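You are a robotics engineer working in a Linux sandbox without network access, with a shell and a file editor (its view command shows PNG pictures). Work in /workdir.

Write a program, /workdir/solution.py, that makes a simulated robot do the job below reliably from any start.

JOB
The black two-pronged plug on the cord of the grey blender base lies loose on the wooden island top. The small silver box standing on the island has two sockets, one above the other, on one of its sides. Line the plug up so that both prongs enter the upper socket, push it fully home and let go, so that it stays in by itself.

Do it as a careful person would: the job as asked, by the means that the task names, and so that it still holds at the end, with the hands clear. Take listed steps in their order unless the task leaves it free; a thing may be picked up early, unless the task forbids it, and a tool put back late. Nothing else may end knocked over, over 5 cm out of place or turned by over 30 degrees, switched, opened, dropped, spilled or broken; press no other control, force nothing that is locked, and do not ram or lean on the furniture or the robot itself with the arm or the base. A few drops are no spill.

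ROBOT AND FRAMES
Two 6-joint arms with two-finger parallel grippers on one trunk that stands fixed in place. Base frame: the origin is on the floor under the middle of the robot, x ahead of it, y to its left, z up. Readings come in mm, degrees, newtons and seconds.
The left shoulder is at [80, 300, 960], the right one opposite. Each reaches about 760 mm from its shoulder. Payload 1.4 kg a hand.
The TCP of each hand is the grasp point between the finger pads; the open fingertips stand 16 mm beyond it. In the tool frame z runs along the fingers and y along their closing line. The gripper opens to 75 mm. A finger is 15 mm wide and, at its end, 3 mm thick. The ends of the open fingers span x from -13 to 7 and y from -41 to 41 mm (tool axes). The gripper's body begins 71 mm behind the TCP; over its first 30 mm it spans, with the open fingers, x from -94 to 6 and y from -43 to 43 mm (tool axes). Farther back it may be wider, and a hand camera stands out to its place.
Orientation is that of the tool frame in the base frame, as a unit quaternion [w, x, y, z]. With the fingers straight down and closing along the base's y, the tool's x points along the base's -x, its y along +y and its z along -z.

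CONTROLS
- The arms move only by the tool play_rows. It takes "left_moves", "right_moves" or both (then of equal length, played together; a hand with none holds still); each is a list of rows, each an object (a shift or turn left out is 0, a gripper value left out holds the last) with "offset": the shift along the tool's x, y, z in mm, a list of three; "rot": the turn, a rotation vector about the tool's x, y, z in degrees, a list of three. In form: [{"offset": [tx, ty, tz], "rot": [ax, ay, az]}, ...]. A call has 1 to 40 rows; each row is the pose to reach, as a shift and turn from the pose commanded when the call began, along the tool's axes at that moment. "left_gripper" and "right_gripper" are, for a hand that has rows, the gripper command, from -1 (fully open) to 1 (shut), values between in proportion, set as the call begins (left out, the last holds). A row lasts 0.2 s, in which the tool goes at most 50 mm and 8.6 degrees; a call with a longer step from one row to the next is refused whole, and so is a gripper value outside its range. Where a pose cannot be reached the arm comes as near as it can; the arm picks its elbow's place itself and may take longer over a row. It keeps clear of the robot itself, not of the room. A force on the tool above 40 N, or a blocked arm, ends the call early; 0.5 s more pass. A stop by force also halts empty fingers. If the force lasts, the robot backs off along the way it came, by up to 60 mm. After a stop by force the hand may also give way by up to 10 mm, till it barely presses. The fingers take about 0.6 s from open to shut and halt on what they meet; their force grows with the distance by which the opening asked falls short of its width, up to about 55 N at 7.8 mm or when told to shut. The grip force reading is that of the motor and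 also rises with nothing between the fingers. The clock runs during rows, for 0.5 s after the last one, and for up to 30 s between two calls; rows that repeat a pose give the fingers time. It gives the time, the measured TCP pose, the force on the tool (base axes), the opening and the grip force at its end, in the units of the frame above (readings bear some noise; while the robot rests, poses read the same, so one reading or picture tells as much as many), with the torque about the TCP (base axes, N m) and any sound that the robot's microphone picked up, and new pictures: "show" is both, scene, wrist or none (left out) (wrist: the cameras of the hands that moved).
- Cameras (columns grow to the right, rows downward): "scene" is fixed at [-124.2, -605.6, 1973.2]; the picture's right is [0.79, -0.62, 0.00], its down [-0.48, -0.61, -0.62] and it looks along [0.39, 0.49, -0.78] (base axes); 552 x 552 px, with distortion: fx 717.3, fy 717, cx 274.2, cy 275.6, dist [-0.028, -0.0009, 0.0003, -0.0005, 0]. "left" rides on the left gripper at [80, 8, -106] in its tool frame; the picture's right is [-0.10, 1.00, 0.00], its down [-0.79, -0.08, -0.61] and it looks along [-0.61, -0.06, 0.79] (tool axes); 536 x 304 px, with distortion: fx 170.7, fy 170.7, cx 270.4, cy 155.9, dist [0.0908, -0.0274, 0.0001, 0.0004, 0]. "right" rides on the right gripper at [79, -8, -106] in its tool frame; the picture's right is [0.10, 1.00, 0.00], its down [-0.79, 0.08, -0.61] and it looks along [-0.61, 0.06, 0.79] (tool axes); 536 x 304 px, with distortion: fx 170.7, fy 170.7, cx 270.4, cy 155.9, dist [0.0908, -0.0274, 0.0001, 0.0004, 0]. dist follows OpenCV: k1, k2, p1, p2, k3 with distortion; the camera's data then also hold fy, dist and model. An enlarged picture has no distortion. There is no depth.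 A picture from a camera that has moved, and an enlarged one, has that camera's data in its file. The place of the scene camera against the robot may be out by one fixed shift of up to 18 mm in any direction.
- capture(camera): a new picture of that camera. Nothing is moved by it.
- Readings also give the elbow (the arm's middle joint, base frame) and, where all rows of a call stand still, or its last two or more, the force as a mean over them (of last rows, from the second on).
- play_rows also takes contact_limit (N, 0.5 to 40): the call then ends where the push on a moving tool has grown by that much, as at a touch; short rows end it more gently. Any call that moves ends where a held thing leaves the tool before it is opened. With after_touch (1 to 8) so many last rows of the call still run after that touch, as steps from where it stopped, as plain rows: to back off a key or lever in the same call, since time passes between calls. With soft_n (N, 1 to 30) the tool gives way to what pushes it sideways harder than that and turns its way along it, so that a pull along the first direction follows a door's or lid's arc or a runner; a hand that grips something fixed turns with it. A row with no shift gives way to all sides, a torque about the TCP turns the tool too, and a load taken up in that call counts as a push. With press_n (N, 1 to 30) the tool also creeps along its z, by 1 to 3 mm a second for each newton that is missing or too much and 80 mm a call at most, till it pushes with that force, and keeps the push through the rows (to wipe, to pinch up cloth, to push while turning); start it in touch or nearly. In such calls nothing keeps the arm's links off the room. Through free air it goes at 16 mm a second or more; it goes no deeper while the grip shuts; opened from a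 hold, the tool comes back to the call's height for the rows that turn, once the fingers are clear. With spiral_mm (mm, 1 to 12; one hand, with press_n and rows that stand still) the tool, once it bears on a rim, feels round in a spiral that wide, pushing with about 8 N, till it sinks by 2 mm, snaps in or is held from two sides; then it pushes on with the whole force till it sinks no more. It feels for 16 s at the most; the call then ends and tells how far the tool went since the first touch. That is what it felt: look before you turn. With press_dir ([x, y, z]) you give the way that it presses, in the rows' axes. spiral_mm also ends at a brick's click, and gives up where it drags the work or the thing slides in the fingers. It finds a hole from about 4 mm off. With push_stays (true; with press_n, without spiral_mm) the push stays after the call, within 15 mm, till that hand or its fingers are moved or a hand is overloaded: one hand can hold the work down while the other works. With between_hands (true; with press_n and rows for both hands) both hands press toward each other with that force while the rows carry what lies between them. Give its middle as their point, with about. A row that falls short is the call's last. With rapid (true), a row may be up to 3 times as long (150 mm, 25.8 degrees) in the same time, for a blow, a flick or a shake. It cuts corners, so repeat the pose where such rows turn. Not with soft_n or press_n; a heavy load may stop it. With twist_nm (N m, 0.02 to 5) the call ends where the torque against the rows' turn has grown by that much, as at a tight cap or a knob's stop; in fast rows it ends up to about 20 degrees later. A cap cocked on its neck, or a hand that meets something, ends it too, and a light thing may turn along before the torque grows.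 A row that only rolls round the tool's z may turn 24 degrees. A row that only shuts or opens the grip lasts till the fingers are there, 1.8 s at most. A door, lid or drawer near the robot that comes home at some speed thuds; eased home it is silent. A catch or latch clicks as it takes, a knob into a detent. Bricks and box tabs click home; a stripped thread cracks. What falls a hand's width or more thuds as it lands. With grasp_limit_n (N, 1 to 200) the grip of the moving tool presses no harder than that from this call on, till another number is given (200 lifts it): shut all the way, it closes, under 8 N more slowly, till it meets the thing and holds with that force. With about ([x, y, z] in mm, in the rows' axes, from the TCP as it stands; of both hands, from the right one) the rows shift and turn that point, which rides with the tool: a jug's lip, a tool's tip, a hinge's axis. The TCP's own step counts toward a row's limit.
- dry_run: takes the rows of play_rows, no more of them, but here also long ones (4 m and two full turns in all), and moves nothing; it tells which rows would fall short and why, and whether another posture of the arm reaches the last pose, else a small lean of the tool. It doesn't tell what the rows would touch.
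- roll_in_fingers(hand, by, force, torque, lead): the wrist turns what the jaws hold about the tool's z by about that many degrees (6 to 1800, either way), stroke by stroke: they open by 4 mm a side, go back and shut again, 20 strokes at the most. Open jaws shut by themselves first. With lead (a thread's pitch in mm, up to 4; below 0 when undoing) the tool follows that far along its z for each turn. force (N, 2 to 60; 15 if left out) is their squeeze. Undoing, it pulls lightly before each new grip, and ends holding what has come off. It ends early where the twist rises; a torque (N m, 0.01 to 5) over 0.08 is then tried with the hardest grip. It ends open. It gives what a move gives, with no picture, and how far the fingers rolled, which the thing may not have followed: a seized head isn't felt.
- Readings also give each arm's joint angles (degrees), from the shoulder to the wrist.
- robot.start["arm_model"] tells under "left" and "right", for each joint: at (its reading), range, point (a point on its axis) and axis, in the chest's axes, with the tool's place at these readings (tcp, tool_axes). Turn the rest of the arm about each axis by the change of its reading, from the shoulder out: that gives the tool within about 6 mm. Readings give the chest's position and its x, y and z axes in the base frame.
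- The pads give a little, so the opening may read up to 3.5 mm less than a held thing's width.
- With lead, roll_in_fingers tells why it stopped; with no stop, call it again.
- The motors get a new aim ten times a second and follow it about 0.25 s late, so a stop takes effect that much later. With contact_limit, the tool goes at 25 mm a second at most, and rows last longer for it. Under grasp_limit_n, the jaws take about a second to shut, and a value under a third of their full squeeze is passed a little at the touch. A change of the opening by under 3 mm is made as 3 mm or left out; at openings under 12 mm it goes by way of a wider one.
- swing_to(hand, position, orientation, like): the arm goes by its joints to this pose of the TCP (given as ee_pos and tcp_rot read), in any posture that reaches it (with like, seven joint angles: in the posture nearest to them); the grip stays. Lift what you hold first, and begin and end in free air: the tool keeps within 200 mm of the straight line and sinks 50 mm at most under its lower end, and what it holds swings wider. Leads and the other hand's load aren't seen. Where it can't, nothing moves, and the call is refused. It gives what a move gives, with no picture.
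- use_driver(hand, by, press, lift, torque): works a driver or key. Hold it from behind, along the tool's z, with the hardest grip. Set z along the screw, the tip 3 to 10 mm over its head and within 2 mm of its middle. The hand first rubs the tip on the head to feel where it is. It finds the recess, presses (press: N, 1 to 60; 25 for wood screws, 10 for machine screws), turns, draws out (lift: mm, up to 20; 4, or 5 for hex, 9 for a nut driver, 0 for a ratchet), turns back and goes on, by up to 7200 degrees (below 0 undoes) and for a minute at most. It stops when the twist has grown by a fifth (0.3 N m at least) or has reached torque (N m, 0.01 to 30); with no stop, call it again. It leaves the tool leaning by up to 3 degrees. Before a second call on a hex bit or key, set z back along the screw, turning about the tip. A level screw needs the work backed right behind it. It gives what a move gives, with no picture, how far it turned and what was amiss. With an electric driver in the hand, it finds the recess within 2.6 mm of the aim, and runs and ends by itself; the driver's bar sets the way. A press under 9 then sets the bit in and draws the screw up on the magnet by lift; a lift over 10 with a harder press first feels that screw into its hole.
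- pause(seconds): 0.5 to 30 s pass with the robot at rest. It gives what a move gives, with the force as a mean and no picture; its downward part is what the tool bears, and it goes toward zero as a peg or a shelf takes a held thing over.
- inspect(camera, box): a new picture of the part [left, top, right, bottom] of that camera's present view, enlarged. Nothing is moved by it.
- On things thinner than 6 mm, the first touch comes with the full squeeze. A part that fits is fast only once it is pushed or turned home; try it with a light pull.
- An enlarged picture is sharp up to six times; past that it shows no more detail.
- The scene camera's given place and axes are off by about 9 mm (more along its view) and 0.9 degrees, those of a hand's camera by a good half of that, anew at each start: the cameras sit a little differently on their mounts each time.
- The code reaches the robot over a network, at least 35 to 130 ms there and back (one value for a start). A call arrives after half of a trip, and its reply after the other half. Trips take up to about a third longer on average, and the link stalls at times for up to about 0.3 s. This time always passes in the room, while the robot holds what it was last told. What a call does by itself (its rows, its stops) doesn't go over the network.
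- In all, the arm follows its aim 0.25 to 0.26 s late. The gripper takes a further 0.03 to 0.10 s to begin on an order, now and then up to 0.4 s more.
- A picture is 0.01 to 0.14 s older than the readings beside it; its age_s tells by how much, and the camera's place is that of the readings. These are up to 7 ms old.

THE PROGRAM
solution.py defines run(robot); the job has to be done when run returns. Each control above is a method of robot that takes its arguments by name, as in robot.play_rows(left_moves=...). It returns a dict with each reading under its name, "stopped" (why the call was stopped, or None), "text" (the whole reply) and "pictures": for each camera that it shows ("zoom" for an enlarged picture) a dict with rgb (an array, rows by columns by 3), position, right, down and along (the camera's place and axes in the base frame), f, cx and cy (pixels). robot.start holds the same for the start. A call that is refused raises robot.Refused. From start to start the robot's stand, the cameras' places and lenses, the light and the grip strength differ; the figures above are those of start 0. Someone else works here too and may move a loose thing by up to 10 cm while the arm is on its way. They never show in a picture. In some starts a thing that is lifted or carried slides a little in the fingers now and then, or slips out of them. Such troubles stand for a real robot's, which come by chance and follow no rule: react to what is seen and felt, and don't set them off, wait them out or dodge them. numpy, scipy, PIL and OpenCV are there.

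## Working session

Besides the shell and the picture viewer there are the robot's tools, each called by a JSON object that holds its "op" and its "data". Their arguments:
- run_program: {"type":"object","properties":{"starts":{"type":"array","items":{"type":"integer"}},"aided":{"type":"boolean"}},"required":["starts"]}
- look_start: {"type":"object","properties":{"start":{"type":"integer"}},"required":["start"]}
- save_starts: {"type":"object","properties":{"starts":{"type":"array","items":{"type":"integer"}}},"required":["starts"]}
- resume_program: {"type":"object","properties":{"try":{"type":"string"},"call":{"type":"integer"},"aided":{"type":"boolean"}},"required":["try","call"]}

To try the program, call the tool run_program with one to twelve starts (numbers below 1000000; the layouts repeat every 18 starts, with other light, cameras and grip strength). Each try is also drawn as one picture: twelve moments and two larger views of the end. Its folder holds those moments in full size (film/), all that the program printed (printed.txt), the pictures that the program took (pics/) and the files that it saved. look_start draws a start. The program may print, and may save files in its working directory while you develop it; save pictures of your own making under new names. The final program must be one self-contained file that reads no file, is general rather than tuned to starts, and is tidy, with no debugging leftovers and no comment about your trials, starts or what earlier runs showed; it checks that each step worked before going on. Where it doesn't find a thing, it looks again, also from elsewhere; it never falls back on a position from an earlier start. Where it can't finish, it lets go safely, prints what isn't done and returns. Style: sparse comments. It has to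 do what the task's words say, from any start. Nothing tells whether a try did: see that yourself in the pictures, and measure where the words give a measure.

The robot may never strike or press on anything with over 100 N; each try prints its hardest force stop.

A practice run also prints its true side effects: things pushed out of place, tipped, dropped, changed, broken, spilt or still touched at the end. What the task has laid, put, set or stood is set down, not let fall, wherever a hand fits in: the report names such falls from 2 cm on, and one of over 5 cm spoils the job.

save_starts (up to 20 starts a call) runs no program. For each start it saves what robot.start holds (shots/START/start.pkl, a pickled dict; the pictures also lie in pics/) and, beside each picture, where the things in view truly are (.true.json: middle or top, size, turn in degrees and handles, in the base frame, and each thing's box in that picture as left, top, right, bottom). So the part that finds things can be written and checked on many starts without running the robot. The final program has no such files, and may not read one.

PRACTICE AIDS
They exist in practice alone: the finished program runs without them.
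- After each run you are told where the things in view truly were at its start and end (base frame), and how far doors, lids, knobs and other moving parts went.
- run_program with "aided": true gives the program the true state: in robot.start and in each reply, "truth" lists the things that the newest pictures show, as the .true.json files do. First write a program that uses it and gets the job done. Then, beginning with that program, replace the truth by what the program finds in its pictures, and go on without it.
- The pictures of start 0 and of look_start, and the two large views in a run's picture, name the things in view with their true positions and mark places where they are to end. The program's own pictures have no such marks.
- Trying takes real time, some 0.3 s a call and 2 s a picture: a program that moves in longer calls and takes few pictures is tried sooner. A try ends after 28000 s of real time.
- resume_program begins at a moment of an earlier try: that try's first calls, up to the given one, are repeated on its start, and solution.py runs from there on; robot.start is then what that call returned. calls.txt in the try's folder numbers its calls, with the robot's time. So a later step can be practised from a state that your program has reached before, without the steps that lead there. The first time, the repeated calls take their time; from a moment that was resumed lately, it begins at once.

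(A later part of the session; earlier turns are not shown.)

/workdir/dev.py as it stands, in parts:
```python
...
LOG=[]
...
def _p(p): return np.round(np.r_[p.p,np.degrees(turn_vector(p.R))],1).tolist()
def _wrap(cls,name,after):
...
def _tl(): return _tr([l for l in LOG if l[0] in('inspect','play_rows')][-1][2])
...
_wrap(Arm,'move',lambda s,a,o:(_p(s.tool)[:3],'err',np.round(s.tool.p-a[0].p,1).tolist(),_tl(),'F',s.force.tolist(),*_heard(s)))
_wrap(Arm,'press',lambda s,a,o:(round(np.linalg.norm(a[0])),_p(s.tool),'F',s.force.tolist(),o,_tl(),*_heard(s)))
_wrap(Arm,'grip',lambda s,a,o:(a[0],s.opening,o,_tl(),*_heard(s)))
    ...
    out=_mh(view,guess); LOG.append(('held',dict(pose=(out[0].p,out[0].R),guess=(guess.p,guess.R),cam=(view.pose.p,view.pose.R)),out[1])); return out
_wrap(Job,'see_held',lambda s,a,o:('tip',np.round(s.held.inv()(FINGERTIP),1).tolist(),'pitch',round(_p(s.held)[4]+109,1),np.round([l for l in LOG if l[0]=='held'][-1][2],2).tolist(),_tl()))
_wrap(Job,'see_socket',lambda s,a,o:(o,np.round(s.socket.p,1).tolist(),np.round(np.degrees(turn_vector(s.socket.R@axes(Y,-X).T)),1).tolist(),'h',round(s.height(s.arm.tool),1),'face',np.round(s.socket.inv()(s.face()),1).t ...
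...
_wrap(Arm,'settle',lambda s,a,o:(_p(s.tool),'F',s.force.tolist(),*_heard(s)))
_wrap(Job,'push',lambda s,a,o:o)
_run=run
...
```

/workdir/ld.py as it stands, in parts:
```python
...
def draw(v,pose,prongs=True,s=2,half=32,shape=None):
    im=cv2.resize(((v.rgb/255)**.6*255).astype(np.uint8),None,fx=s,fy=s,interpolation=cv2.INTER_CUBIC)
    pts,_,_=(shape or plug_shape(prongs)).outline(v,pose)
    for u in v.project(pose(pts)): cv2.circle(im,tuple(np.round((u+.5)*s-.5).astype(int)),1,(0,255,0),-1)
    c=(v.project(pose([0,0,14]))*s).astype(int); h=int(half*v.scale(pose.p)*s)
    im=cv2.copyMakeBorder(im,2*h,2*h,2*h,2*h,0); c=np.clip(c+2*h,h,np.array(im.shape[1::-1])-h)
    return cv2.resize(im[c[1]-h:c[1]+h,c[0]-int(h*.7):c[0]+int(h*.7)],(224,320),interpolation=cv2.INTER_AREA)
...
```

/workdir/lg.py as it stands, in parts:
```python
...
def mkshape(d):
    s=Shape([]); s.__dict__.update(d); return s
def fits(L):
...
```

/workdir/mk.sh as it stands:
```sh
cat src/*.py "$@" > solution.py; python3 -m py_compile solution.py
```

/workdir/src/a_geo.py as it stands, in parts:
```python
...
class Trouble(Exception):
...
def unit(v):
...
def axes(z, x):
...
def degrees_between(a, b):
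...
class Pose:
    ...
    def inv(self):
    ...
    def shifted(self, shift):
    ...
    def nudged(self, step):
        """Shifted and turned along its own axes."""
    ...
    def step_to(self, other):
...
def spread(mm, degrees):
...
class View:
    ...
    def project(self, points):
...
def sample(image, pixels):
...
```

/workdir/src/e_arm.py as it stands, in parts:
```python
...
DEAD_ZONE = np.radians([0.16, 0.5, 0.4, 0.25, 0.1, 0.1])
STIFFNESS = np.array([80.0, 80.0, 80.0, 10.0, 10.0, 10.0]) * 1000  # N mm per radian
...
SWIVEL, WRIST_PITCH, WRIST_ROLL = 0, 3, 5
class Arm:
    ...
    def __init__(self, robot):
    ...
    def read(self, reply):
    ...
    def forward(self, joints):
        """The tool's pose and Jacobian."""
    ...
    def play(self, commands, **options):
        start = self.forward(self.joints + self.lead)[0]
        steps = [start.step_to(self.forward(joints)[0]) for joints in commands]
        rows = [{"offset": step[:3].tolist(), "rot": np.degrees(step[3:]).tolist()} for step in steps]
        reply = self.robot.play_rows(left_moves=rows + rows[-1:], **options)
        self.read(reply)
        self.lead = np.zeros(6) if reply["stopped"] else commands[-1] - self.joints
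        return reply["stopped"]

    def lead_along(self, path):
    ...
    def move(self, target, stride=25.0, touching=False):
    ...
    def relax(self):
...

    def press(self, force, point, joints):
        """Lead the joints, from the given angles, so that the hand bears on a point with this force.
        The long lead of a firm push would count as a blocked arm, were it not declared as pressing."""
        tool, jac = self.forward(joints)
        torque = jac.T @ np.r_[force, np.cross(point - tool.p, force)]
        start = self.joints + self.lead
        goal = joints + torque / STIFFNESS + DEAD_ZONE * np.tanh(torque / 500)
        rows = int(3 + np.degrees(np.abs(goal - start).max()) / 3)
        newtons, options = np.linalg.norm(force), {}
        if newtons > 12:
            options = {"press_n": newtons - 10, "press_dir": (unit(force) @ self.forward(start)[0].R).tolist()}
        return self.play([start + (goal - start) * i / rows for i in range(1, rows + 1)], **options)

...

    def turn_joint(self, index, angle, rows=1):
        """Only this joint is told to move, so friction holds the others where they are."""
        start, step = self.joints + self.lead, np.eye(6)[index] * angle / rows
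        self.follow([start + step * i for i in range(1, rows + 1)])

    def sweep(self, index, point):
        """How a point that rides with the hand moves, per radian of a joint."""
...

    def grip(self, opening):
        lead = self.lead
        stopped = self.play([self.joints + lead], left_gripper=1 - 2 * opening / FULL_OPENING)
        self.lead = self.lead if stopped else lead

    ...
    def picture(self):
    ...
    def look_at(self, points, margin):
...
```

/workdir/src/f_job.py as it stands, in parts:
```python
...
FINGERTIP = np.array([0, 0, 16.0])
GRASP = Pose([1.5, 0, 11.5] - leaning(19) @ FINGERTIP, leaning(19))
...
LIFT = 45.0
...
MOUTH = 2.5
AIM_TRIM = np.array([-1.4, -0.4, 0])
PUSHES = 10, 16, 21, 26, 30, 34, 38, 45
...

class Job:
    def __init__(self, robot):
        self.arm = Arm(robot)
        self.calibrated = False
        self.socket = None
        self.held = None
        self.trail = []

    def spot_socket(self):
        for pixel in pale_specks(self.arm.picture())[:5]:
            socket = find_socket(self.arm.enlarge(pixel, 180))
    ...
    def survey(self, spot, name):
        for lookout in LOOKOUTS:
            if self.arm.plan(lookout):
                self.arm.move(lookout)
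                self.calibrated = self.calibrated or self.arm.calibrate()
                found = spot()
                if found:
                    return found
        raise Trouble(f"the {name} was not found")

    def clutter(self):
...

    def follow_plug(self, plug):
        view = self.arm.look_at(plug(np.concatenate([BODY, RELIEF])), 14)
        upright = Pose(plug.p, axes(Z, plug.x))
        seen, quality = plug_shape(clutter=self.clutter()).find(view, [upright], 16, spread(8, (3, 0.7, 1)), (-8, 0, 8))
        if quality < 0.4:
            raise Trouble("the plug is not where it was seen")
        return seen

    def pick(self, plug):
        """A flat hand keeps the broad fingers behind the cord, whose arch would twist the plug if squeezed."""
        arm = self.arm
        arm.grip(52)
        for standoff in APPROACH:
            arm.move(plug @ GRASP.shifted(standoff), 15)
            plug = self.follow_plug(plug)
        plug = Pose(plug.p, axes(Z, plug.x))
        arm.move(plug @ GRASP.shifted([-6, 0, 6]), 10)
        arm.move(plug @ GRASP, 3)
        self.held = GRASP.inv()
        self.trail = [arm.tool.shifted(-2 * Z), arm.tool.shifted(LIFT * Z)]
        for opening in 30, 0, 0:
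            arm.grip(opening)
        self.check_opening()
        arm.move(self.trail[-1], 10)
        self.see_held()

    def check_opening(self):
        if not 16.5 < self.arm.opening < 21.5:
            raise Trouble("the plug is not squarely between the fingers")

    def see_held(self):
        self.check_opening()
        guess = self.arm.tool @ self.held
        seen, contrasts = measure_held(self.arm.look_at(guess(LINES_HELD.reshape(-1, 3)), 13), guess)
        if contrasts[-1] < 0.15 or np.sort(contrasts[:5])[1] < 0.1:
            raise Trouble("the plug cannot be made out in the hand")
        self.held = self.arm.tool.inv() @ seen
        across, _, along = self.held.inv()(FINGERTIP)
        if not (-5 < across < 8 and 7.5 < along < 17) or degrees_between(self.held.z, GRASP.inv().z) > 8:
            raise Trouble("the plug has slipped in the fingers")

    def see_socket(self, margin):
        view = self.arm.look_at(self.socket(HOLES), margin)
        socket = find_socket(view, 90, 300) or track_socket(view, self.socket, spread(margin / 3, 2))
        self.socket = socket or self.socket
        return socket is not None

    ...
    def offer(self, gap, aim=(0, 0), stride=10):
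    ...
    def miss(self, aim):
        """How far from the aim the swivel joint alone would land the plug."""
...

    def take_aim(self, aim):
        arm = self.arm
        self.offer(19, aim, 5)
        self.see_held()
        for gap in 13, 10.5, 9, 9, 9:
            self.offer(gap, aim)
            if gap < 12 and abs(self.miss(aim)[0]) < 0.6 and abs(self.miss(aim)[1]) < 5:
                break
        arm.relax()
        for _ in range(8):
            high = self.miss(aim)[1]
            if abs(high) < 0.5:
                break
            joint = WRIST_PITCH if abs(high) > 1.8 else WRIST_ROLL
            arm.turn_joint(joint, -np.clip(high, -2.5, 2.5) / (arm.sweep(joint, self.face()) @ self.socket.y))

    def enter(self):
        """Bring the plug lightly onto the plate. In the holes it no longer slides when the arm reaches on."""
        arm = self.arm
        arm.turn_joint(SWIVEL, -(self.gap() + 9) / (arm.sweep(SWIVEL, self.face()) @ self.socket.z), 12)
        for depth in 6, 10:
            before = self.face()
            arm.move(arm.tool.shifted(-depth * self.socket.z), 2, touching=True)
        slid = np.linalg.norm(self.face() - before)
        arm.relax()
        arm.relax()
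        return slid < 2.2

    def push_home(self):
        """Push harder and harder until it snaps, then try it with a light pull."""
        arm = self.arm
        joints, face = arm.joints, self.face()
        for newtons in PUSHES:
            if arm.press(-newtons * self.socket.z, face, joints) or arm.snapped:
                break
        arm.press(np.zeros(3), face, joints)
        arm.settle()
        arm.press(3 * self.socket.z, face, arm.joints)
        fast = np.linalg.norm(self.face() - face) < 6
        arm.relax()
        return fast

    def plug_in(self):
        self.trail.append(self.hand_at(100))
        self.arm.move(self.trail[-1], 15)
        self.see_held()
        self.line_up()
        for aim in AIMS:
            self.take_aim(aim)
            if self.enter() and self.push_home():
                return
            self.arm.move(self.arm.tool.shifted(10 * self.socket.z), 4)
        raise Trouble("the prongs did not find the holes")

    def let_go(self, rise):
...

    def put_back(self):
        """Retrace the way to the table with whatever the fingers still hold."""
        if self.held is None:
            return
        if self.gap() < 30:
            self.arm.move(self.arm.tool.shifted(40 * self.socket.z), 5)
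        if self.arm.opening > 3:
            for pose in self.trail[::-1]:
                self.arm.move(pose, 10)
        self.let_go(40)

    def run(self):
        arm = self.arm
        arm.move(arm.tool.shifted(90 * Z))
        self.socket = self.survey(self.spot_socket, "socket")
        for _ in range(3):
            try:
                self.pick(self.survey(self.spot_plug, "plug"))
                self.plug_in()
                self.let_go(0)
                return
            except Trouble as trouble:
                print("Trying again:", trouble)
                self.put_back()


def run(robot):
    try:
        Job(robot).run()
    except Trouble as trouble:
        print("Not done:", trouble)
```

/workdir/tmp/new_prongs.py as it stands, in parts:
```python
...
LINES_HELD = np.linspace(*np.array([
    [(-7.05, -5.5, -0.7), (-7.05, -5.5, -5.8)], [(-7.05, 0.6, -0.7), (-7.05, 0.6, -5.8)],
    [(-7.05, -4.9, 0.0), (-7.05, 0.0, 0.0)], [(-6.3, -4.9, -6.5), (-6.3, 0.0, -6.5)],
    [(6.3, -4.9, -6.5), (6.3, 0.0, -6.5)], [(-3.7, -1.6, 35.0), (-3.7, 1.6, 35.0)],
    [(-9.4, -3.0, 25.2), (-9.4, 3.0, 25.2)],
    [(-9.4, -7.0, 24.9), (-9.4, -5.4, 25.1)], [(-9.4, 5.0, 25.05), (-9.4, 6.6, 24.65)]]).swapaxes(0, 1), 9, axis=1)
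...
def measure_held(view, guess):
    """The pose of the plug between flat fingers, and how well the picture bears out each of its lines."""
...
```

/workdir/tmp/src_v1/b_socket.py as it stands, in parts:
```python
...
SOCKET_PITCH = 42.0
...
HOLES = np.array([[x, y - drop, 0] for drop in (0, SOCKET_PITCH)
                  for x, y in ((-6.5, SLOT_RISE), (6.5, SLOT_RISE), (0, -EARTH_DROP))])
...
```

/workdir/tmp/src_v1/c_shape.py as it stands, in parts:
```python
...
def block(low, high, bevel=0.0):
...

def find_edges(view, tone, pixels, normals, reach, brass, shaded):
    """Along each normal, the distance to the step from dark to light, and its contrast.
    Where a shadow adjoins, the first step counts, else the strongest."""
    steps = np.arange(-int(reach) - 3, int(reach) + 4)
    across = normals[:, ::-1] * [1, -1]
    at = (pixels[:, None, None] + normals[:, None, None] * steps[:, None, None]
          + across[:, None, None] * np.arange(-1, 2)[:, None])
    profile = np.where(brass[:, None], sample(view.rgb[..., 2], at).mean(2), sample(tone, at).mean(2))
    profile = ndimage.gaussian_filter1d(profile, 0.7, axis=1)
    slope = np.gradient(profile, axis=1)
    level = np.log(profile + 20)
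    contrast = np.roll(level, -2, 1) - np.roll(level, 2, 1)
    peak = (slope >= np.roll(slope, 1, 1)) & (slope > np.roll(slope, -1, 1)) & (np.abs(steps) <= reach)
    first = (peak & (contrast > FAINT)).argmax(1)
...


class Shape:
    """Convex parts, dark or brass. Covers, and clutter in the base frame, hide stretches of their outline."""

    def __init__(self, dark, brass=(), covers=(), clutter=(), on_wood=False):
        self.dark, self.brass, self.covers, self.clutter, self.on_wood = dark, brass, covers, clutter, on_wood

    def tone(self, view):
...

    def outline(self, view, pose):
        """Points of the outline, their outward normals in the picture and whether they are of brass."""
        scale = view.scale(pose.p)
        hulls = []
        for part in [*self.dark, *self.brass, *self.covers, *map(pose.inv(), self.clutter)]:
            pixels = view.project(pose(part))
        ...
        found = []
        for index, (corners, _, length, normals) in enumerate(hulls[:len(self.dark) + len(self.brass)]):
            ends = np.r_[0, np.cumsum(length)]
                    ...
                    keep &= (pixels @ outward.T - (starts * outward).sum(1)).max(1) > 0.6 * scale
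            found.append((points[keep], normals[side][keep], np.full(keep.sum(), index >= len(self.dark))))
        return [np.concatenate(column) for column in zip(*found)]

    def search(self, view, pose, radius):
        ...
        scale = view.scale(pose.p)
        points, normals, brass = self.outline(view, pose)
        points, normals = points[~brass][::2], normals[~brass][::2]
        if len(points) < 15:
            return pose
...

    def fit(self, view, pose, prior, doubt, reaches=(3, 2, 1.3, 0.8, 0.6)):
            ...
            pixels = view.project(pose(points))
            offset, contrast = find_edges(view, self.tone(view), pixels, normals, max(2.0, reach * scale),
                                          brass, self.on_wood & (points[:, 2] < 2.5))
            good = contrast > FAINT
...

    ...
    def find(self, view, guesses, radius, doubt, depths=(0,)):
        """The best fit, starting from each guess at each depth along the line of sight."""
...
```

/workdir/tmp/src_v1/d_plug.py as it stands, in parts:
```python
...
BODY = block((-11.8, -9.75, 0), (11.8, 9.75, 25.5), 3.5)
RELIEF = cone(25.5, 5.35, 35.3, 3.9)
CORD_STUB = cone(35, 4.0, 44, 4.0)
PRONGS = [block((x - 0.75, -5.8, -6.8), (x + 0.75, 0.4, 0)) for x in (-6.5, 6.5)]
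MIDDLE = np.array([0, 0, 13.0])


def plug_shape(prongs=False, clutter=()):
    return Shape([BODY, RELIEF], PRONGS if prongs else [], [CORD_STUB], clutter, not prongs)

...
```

```bash
cd /workdir && cp tmp/new_prongs.py src/d_prongs.py && printf '\n\n' >> src/d_prongs.py && python3 - <<'EOF'
def sub(path,a,b):
    s=open(path).read(); assert s.count(a)==1,(path,a,s.count(a)); open(path,'w').write(s.replace(a,b))
def between(path,a,b,new):
    s=open(path).read(); i=s.index(a); j=s.index(b,i); open(path,'w').write(s[:i]+new+s[j:])
A='src/e_arm.py'; J='src/f_job.py'
between(A,'    def press(','    def turn_joint','''    def press(self, newtons, way, point, joints):
        """Lead the joints, from the given angles, so that the hand bears on a point with one force after the other."""
        tool, jac = self.forward(joints)
        torques = np.outer(newtons, jac.T @ np.r_[way, np.cross(point - tool.p, way)])
        return self.play(joints + torques / STIFFNESS + DEAD_ZONE * np.tanh(torques / 500))

''')
sub(A,'''        reply = self.robot.play_rows(left_moves=rows + rows[-1:], **options)
''','''        try:
            reply = self.robot.play_rows(left_moves=rows + rows[-1:], **options)
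        except self.robot.Refused as refusal:
            raise Trouble(f"a move was refused ({refusal})")
''')
sub(A,"self.play(joints + torques / STIFFNESS + DEAD_ZONE * np.tanh(torques / 500))","self.play(list(joints + torques / STIFFNESS + DEAD_ZONE * np.tanh(torques / 500)))")
sub(A,'''    def grip(self''','''    def level(self, excess, point, up, tolerance):
        """Take out a height error with the wrist alone, in steps that its friction lets through."""
        self.relax()
        for _ in range(8):
            high = excess()
            if abs(high) < tolerance:
                break
            joint = WRIST_PITCH if abs(high) > 1.8 else WRIST_ROLL
            self.turn_joint(joint, -np.clip(high, -2.5, 2.5) / (self.sweep(joint, self.tool(point)) @ up))

    def grip(self''')
between(J,'AIM_TRIM =','class Job','''AIM_TRIM = np.array([-1.3, -0.4, 0])
AIMS = np.array([(0, 0), (0, 0), (-2.8, 0), (2.8, 0), (0, -2.8), (0, 2.8), (-3, -3), (3, 3), (-3, 3), (3, -3)])
PUSHES = 22, 30, 36, 44
ATTEMPTS = 6


''')
sub(J,'''        self.held = None
        self.trail = []

''','''        self.held = None
        self.measures = []
        self.trail = []

''')
sub(J,'''                if found:
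                    return found
''','''                if found:
                    return found, lookout
''')
between(J,'    def follow_plug','    def pick','''    def follow_plug(self, plug):
        """Before a dark background the outline gives the plug's direction, but not its distance."""
        view = self.arm.look_at(plug(np.concatenate([BODY, RELIEF])), 14)
        upright = Pose(plug.p, axes(Z, plug.x))
        seen, quality = plug_shape(self.clutter()).find(view, [upright], 16, spread(8, (3, 0.7, 1)), (-8, 0, 8))
        if quality < 0.25:
            raise Trouble("the plug is not where it was seen")
        if quality < 0.6:
            return Pose(view.pose.p + unit(seen.p - view.pose.p) * np.linalg.norm(plug.p - view.pose.p), plug.R)
        return seen

''')
between(J,'        arm.move(plug @ GRASP, 3)','    def see_socket','''        arm.move(plug @ GRASP, 3)
        arm.level(lambda: (arm.tool(FINGERTIP) - (plug @ GRASP)(FINGERTIP))[2], FINGERTIP, Z, 1.8)
        self.held, self.measures = GRASP.inv(), []
        self.trail = [arm.tool, arm.tool.shifted(LIFT * Z)]
        for opening in 30, 0, 0:
            arm.grip(opening)
        self.check_opening()
        arm.move(self.trail[-1], 10)
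        self.see_held()

    def check_opening(self):
        if not 16.5 < self.arm.opening < 21.5:
            raise Trouble("the plug is not squarely between the fingers")

    def see_held(self):
        """The middle of the last three measurements counts, as one alone may be the light's doing."""
        self.check_opening()
        guess = self.arm.tool @ self.held
        seen, support = measure_held(self.arm.look_at(guess(LINES_HELD.reshape(-1, 3)), 13), guess)
        self.measures = self.measures[-2:] + [(GRASP.inv().step_to(self.arm.tool.inv() @ seen), support.sum() > 4.5)]
        clear = [step for step, is_clear in self.measures if is_clear]
        if 2 * len(clear) < len(self.measures):
            raise Trouble("the plug cannot be made out in the hand")
        self.held = GRASP.inv().nudged(np.median(clear, 0))
        across, _, along = self.held.inv()(FINGERTIP)
        if not (-5 < across < 8 and 7.5 < along < 17) or degrees_between(self.held.z, GRASP.inv().z) > 8:
            raise Trouble("the plug has slipped in the fingers")

''')
between(J,'    def take_aim','    def enter','''    def take_aim(self, aim):
        self.offer(22, aim, 5)
        self.see_held()
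        for gap in 14, 10.5, 9, 9, 9:
            self.offer(gap, aim)
            if gap < 12 and abs(self.miss(aim)[0]) < 0.6 and abs(self.miss(aim)[1]) < 5:
                break
        self.arm.level(lambda: self.miss(aim)[1], self.held.p, self.socket.y, 0.5)

''')
between(J,'    def push_home','    def plug_in','''    def push_home(self):
        """Push harder each time until it snaps, then try it with a light pull.
        Each push ebbs within its call: at a call's end its long lead would count as a blocked arm."""
        arm = self.arm
        joints, face = arm.joints, self.face()
        for peak in PUSHES:
            rise = np.arange(4, peak, 4)
            if arm.press([*rise, peak, peak, peak, *rise[::-1]], -self.socket.z, face, joints) or arm.snapped:
                break
        arm.press([0, 1.5, 3, 3], self.socket.z, face, joints)
        fast = np.linalg.norm(self.face() - face) < 6
        arm.relax()
        return fast

''')
between(J,'    def put_back','def run(robot)','''    def put_back(self):
        """Retrace the way to the table with whatever the fingers still hold."""
        arm = self.arm
        if self.held is None:
            return
        try:
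            if self.gap() < 30:
                arm.move(arm.tool.shifted(40 * self.socket.z), 5)
            if arm.opening > 3:
                for pose in self.trail[:0:-1]:
                    arm.move(pose, 10)
                arm.move(self.trail[0].shifted(-10 * Z), 5, touching=True)
                arm.relax()
        finally:
            self.let_go(40)

    def check_seated(self, socket, lookout):
        """From where the bare socket was first seen, its white face must now be covered by the black plug."""
        self.arm.move(lookout)
        view = self.arm.look_at(socket(HOLES), 25)
        upper, lower = (np.median(sample(view.grey, view.project(socket(block((-4, y - 4, 6), (4, y + 4, 12))))))
                        for y in (0, -SOCKET_PITCH))
        if upper > 0.6 * lower:
            raise Trouble("the plug has not stayed in the socket")

    def run(self):
        self.arm.move(self.arm.tool.shifted(90 * Z))
        socket, lookout = self.survey(self.spot_socket, "socket")
        for _ in range(ATTEMPTS):
            self.socket = socket
            try:
                self.pick(self.survey(self.spot_plug, "plug")[0])
                self.plug_in()
                self.let_go(0)
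                return self.check_seated(socket, lookout)
            except Trouble as trouble:
                print("Starting over:", trouble)
                self.put_back()
        raise Trouble("no attempt held")


''')
sub(J,'print("Not done:", trouble)','print("Not done: the plug is not in the upper socket;", trouble)')
# the brass options of Shape are no longer used
C='src/c_shape.py'; P='src/d_plug.py'
sub(C,'def find_edges(view, tone, pixels, normals, reach, brass, shaded):','def find_edges(tone, pixels, normals, reach, shaded):')
sub(C,'''    profile = np.where(brass[:, None], sample(view.rgb[..., 2], at).mean(2), sample(tone, at).mean(2))
    profile = ndimage.gaussian_filter1d(profile, 0.7, axis=1)
''','''    profile = ndimage.gaussian_filter1d(sample(tone, at).mean(2), 0.7, axis=1)
''')
sub(C,'"""Convex parts, dark or brass. Covers','"""Dark convex parts. Covers')
sub(C,'''    def __init__(self, dark, brass=(), covers=(), clutter=(), on_wood=False):
        self.dark, self.brass, self.covers, self.clutter, self.on_wood = dark, brass, covers, clutter, on_wood''','''    def __init__(self, parts, covers=(), clutter=(), on_wood=False):
        self.parts, self.covers, self.clutter, self.on_wood = parts, covers, clutter, on_wood''')
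sub(C,'"""Points of the outline, their outward normals in the picture and whether they are of brass."""','"""Points of the outline and their outward normals in the picture."""')
sub(C,'[*self.dark, *self.brass, *self.covers,','[*self.parts, *self.covers,')
sub(C,'hulls[:len(self.dark) + len(self.brass)]','hulls[:len(self.parts)]')
sub(C,'normals[side][keep], np.full(keep.sum(), index >= len(self.dark))))','normals[side][keep]))')
sub(C,'''        points, normals, brass = self.outline(view, pose)
        points, normals = points[~brass][::2], normals[~brass][::2]
''','''        points, normals = (column[::2] for column in self.outline(view, pose))
''')
sub(C,'points, normals, brass = self.outline(view, pose)','points, normals = self.outline(view, pose)')
sub(C,'''find_edges(view, self.tone(view), pixels, normals, max(2.0, reach * scale),
                                          brass, self.on_wood''','''find_edges(self.tone(view), pixels, normals, max(2.0, reach * scale),
                                          self.on_wood''')
sub(P,'''PRONGS = [block((x - 0.75, -5.8, -6.8), (x + 0.75, 0.4, 0)) for x in (-6.5, 6.5)]
''','')
sub(P,'''def plug_shape(prongs=False, clutter=()):
    return Shape([BODY, RELIEF], PRONGS if prongs else [], [CORD_STUB], clutter, not prongs)''','''def plug_shape(clutter=()):
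    return Shape([BODY, RELIEF], [CORD_STUB], clutter, on_wood=True)''')
sub('ld.py','pts,_,_=(shape or plug_shape(prongs)).outline(v,pose)','pts,_=(shape or plug_shape()).outline(v,pose)')
sub('lg.py','s.__dict__.update(d); return s',"s.__dict__.update(d); s.parts=d.get('parts',d.get('dark')); return s")
sub('dev.py',"(round(np.linalg.norm(a[0])),_p(s.tool),'F'","(max(a[0]),_p(s.tool)[:3],'F'")
sub('dev.py',"np.round([l for l in LOG if l[0]=='held'][-1][2],2).tolist(),_tl()))","'raw',np.round(s.measures[-1][0][[0,2,4]]*[1,1,57],1).tolist(),round([l for l in LOG if l[0]=='held'][-1][2].sum(),1),_tl()))")
sub('dev.py',"_wrap(Job,'push',lambda s,a,o:o)","_wrap(Job,'check_seated',lambda s,a,o:('ok',))\n_wrap(Job,'survey',lambda s,a,o:(a[1],))")
EOF
sh mk.sh dev.py; cat > brief.sh <<'EOF'
for d in runs/$1; do echo == $d; grep "^take_aim\|^enter\|^push_home\|TROUBLE\|^press\|^put_back\|^check\|^spot_plug" $d/notes.txt | sed 's/\.0\b//g; s/, /,/g' | cut -c1-${3:-130} | head -${2:-30}; done
EOF
```

```text
(no output)
```

{"op": "run_program", "data": {"starts": [3,5,7], "aided": true}}

```text
start 3: the program ran to its end; ended at 71 s after 63 calls; force stops 0; side effects: none; picture: runs/028_start3/film.png
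truly, at the start (base frame, mm): blender plug middle [500.0, 100.0, 918.0], turned -179.0 degrees; island outlet upper socket middle [490.0, -76.0, 998.0], turned -180.0 degrees; wind-up timer middle [529.0, 372.0, 942.0], turned 20.0 degrees; timer dial middle [539.0, 345.0, 944.0], turned to 0.0 degrees (shut 0.0, open 300.0); thing middle [490.0, -130.0, 965.0], turned -180.0 degrees; blender cord middle [557.0, 57.0, 949.0]; blender speed dial middle [680.0, 243.0, 985.0], turned to 0.0 degrees (shut 0.0, open 120.0); blender middle [680.0, 150.0, 975.0], turned -180.0 degrees; blender drive middle [680.0, 150.0, 1046.0], turned to -0.0 degrees (shut 0.0, open 180.0); boiled potato middle [748.0, 334.0, 926.0]; mashing bowl middle [750.0, 330.0, 936.0], turned 180.0 degrees
truly, at the end (base frame, mm): blender plug middle [490.0, -55.0, 989.0], turned 180.0 degrees; island outlet upper socket middle [490.0, -76.0, 998.0], turned -180.0 degrees; timer dial middle [539.0, 345.0, 944.0], turned to 0.0 degrees (shut 0.0, open 300.0); wind-up timer middle [529.0, 372.0, 942.0], turned 20.0 degrees; thing middle [490.0, -130.0, 965.0], turned -180.0 degrees; blender cord middle [566.0, 13.0, 972.0]; blender drive middle [680.0, 150.0, 1046.0], turned to -0.0 degrees (shut 0.0, open 180.0); blender speed dial middle [680.0, 243.0, 985.0], turned to 0.0 degrees (shut 0.0, open 120.0); blender middle [680.0, 150.0, 975.0], turned -180.0 degrees; mashing bowl middle [750.0, 330.0, 936.0], turned 180.0 degrees; boiled potato middle [748.0, 334.0, 926.0]; kitchen scale middle [720.0, -50.0, 909.0], turned 0.0 degrees
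truly, parts that move: timer dial turns from 0 (shut) to 300 (open) degrees: 0 at the start, 0 to 0 on the way, 0 at the end; blender speed dial turns from 0 (shut) to 120 (open) degrees: 0 at the start, 0 to 0 on the way, 0 at the end; blender drive turns from 0 (shut) to 180 (open) degrees: -0 at the start, -0 to -0 on the way, -0 at the end; kitchen scale tare button slides from 0 (shut) to 2 (open) mm: -0 at the start, -0 to -0 on the way, -0 at the end

start 5: the program ran to its end; ended at 117 s after 94 calls; force stops 0; side effects: none; picture: runs/028_start5/film.png
truly, at the start (base frame, mm): blender plug middle [550.0, 100.0, 918.0], turned -179.0 degrees; island outlet upper socket middle [540.0, -76.0, 998.0], turned -180.0 degrees; wind-up timer middle [579.0, 372.0, 942.0], turned 20.0 degrees; timer dial middle [589.0, 345.0, 944.0], turned to 0.0 degrees (shut 0.0, open 300.0); thing middle [540.0, -130.0, 965.0], turned -180.0 degrees; blender cord middle [607.0, 57.0, 949.0]; blender speed dial middle [730.0, 243.0, 985.0], turned to 0.0 degrees (shut 0.0, open 120.0); blender middle [730.0, 150.0, 975.0], turned -180.0 degrees; blender drive middle [730.0, 150.0, 1046.0], turned to -0.0 degrees (shut 0.0, open 180.0); mashing bowl middle [800.0, 330.0, 936.0], turned 180.0 degrees
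truly, at the end (base frame, mm): blender plug middle [540.0, -55.0, 989.0], turned 180.0 degrees; island outlet upper socket middle [540.0, -76.0, 998.0], turned -180.0 degrees; thing middle [540.0, -130.0, 965.0], turned -180.0 degrees; timer dial middle [589.0, 345.0, 944.0], turned to 0.0 degrees (shut 0.0, open 300.0); wind-up timer middle [579.0, 372.0, 942.0], turned 20.0 degrees; blender cord middle [616.0, 13.0, 972.0]; blender drive middle [730.0, 150.0, 1046.0], turned to -0.0 degrees (shut 0.0, open 180.0); blender speed dial middle [730.0, 243.0, 985.0], turned to 0.0 degrees (shut 0.0, open 120.0); blender middle [730.0, 150.0, 975.0], turned -180.0 degrees; kitchen scale middle [770.0, -50.0, 909.0], turned 0.0 degrees
truly, parts that move: timer dial turns from 0 (shut) to 300 (open) degrees: 0 at the start, 0 to 0 on the way, 0 at the end; blender speed dial turns from 0 (shut) to 120 (open) degrees: 0 at the start, 0 to 0 on the way, 0 at the end; blender drive turns from 0 (shut) to 180 (open) degrees: -0 at the start, -0 to -0 on the way, -0 at the end; kitchen scale tare button slides from 0 (shut) to 2 (open) mm: -0 at the start, -0 to -0 on the way, -0 at the end
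Starting over: the plug cannot be made out in the hand

start 7: the program ran to its end; ended at 94 s after 84 calls; force stops 0; side effects: none; picture: runs/028_start7/film.png
truly, at the start (base frame, mm): blender plug middle [600.0, 100.0, 918.0], turned -179.0 degrees; island outlet upper socket middle [590.0, -76.0, 998.0], turned -180.0 degrees; wind-up timer middle [629.0, 372.0, 942.0], turned 20.0 degrees; timer dial middle [639.0, 345.0, 944.0], turned to 0.0 degrees (shut 0.0, open 300.0); thing middle [590.0, -130.0, 965.0], turned -180.0 degrees; blender cord middle [657.0, 57.0, 949.0]; blender middle [780.0, 150.0, 975.0], turned -180.0 degrees; blender drive middle [780.0, 150.0, 1046.0], turned to -0.0 degrees (shut 0.0, open 180.0)
truly, at the end (base frame, mm): blender plug middle [590.0, -55.0, 989.0], turned 180.0 degrees; island outlet upper socket middle [590.0, -76.0, 998.0], turned -180.0 degrees; thing middle [590.0, -130.0, 965.0], turned -180.0 degrees; timer dial middle [639.0, 345.0, 944.0], turned to 0.0 degrees (shut 0.0, open 300.0); wind-up timer middle [629.0, 372.0, 942.0], turned 20.0 degrees; blender cord middle [666.0, 13.0, 972.0]; blender drive middle [780.0, 150.0, 1046.0], turned to -0.0 degrees (shut 0.0, open 180.0); blender speed dial middle [780.0, 243.0, 985.0], turned to 0.0 degrees (shut 0.0, open 120.0); blender middle [780.0, 150.0, 975.0], turned -180.0 degrees
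truly, parts that move: timer dial turns from 0 (shut) to 300 (open) degrees: 0 at the start, 0 to 0 on the way, 0 at the end; blender drive turns from 0 (shut) to 180 (open) degrees: -0 at the start, -0 to -0 on the way, -0 at the end; blender speed dial turns from 0 (shut) to 120 (open) degrees: 0 at the start, 0 to 0 on the way, 0 at the end; kitchen scale tare button slides from 0 (shut) to 2 (open) mm: -0 at the start, -0 to -0 on the way, -0 at the end
```

```bash
cd /workdir && sh brief.sh '028*'; grep see_held runs/028_start5/notes.txt | cut -c1-150 | head -5;  grep see_held runs/028_start7/notes.txt | cut -c1-150 | head -12
```

```text
== runs/028_start3
spot_plug [497,85.1,903.7,-2.9,0.3,0.3] 0.84
take_aim [0. 0.] miss [-0.3,-0.4] [-7.5,-0.7,12.2] [498,-44,987,180,90]
enter True [-2,1.2,2.8] [490,-53,989,-176,91]
press 22 [469.9,-59.7,996.5] F [1.6,5.4,-2.5] None [490,-53,989,-176,91]
press 30 [469.5,-60.9,996.1] F [-2.9,8.7,-1.1] None [489,-55,989,-178,90] heard: snap
press 3 [473.5,-55.7,995.7] F [1.8,-2.1,-0.7] None [489,-55,989,-178,90]
push_home True [-2.1,1.4,2] [490,-55,989,-179,90]
check_seated ok
== runs/028_start5
spot_plug [550.1,98.2,892.7,-0.1,-0.1,0.2] 0.83
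see_held TROUBLE the plug cannot be made out in the hand
line_up TROUBLE the plug cannot be made out in the hand
put_back [539,67,918,-167,0]
spot_plug [539.1,64.3,892.1,-0.5,-0.3,12.1] 0.87
take_aim [0. 0.] miss [-0.2,0.4] [-6.4,0.1,11.2] [546,-43,989,179,90]
enter True [-2,-0.3,1.6] [540,-53,989,-178,90]
press 22 [530.4,-61.3,988] F [-3.3,6.6,-0.2] None [540,-53,989,-178,90]
press 30 [529.7,-62.5,987.6] F [-5.8,9.4,0] None [540,-55,989,-179,90] heard: snap
press 3 [533.6,-56.9,987.4] F [-1.1,-0.1,0.4] None [540,-55,989,-179,90]
push_home True [-2,-0.5,1.2] [540,-55,989,-179,90]
check_seated ok
== runs/028_start7
spot_plug [602,98.3,898.6,-0.3,-0.9,0.8] 0.94
take_aim [0. 0.] miss [-0.3,0.1] [-6.5,-0,11.7] [598,-44,989,180,91]
enter False [-7.8,1.5,1.5] [598,-54,990,-178,91]
take_aim [0. 0.] miss [0.2,0.1] [-5.1,-0,10.4] [597,-46,990,180,88]
enter True [0.7,-0.7,3.1] [590,-53,989,-177,89]
press 22 [575.7,-62.2,992.4] F [-4.8,5.6,0.5] None [590,-53,989,-177,89]
press 30 [575.1,-63.4,992] F [-2.3,6.6,-1.6] stopped in row 10 (left hand): the arm was blocked; the commanded pose is now the mea
press 3 [578.8,-58.3,991.6] F [1.9,-4.5,0.5] None [590,-55,989,180,90]
push_home True [1.1,-0.5,1.9] [590,-55,989,180,90]
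check_seated ok
see_held tip [2.4, -0.5, 11.0] pitch -1.7 raw [-0.6, 0.4, -1.7] 5.4 [549.0, 101.0, 956.0, -179.0, 1]
see_held tip [2.4, -0.5, 11.0] pitch -1.7 raw [0.3, 0.2, 1.0] 3.4 [538.0, 39.0, 984.0, 148.0, 91]
see_held TROUBLE the plug cannot be made out in the hand
see_held tip [2.8, -0.5, 9.9] pitch -1.3 raw [-1.1, 1.5, -1.3] 5.1 [538.0, 69.0, 956.0, -167.0, 1]
see_held tip [2.3, -0.7, 9.8] pitch -2.0 raw [0.2, 1.7, -2.7] 5.2 [535.0, 46.0, 982.0, 178.0, 91]
see_held tip [1.7, -0.6, 9.2] pitch -3.0 raw [0.3, 2.2, -3.0] 5.7 [599.0, 100.0, 953.0, -179.0, 1]
see_held tip [1.4, -0.6, 9.4] pitch -1.5 raw [0.5, 1.9, -0.0] 6.1 [591.0, 47.0, 986.0, 174.0, 90]
see_held tip [1.0, -0.6, 9.6] pitch 0.0 raw [0.5, 1.8, 1.5] 5.8 [598.0, 17.0, 996.0, 149.0, 90]
see_held tip [0.8, -0.6, 9.7] pitch 1.5 raw [-0.9, 1.5, 2.0] 5.3 [597.0, 12.0, 986.0, 154.0, 90]
see_held tip [1.9, -0.7, 10.0] pitch 1.8 raw [-0.7, 1.6, 1.8] 5.7 [596.0, 0.0, 982.0, 159.0, 90]
see_held tip [1.9, -0.7, 10.0] pitch 1.8 raw [0.2, 1.8, 1.8] 5.8 [596.0, -6.0, 990.0, 162.0, 90]
see_held tip [1.2, -0.7, 9.8] pitch 1.8 raw [-0.0, 1.7, 1.8] 5.9 [594.0, -14.0, 990.0, 164.0, 90]
see_held tip [1.2, -0.7, 9.8] pitch 1.8 raw [-0.0, 1.7, 1.8] 6.0 [594.0, -20.0, 990.0, 167.0, 90]
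see_held tip [1.2, -0.7, 9.9] pitch 1.8 raw [-1.7, 1.3, 2.5] 6.1 [598.0, -33.0, 993.0, 179.0, 90]
see_held tip [2.4, -0.7, 10.1] pitch 2.2 raw [-1.2, 1.5, 2.2] 5.8 [597.0, -38.0, 988.0, 180.0, 90]
```

View /workdir/runs/028_start3/film.png

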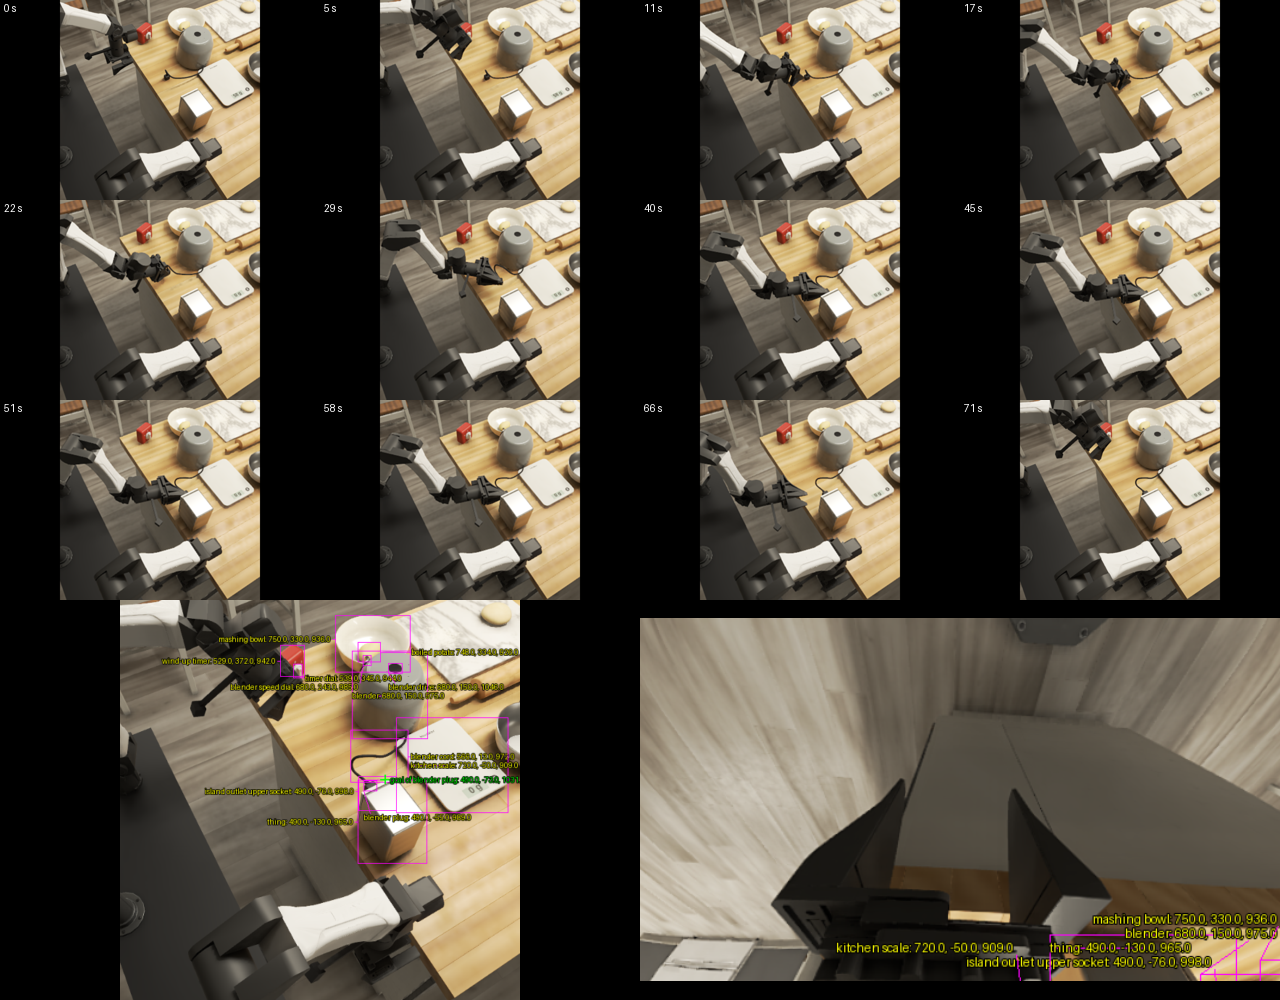

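```bash
cd /workdir && python3 - <<'EOF'
def sub(path,a,b):
    s=open(path).read(); assert s.count(a)==1,(path,a,s.count(a)); open(path,'w').write(s.replace(a,b))
J='src/f_job.py'
sub(J,'PUSHES = 22, 30, 36, 44','PUSHES = 25, 34, 40, 46')
sub(J,'''        Each push ebbs within its call: at a call's end its long lead would count as a blocked arm."""''','''        Each push ebbs at once: were it held, its long lead would count as a blocked arm."""''')
sub(J,'''            rise = np.arange(4, peak, 4)
            if arm.press([*rise, peak, peak, peak, *rise[::-1]],''','''            rise = np.arange(4, peak, 3)
            if arm.press([*rise, peak, *rise[::-1]],''')
EOF
sh mk.sh dev.py
```

```text
(no output)
```

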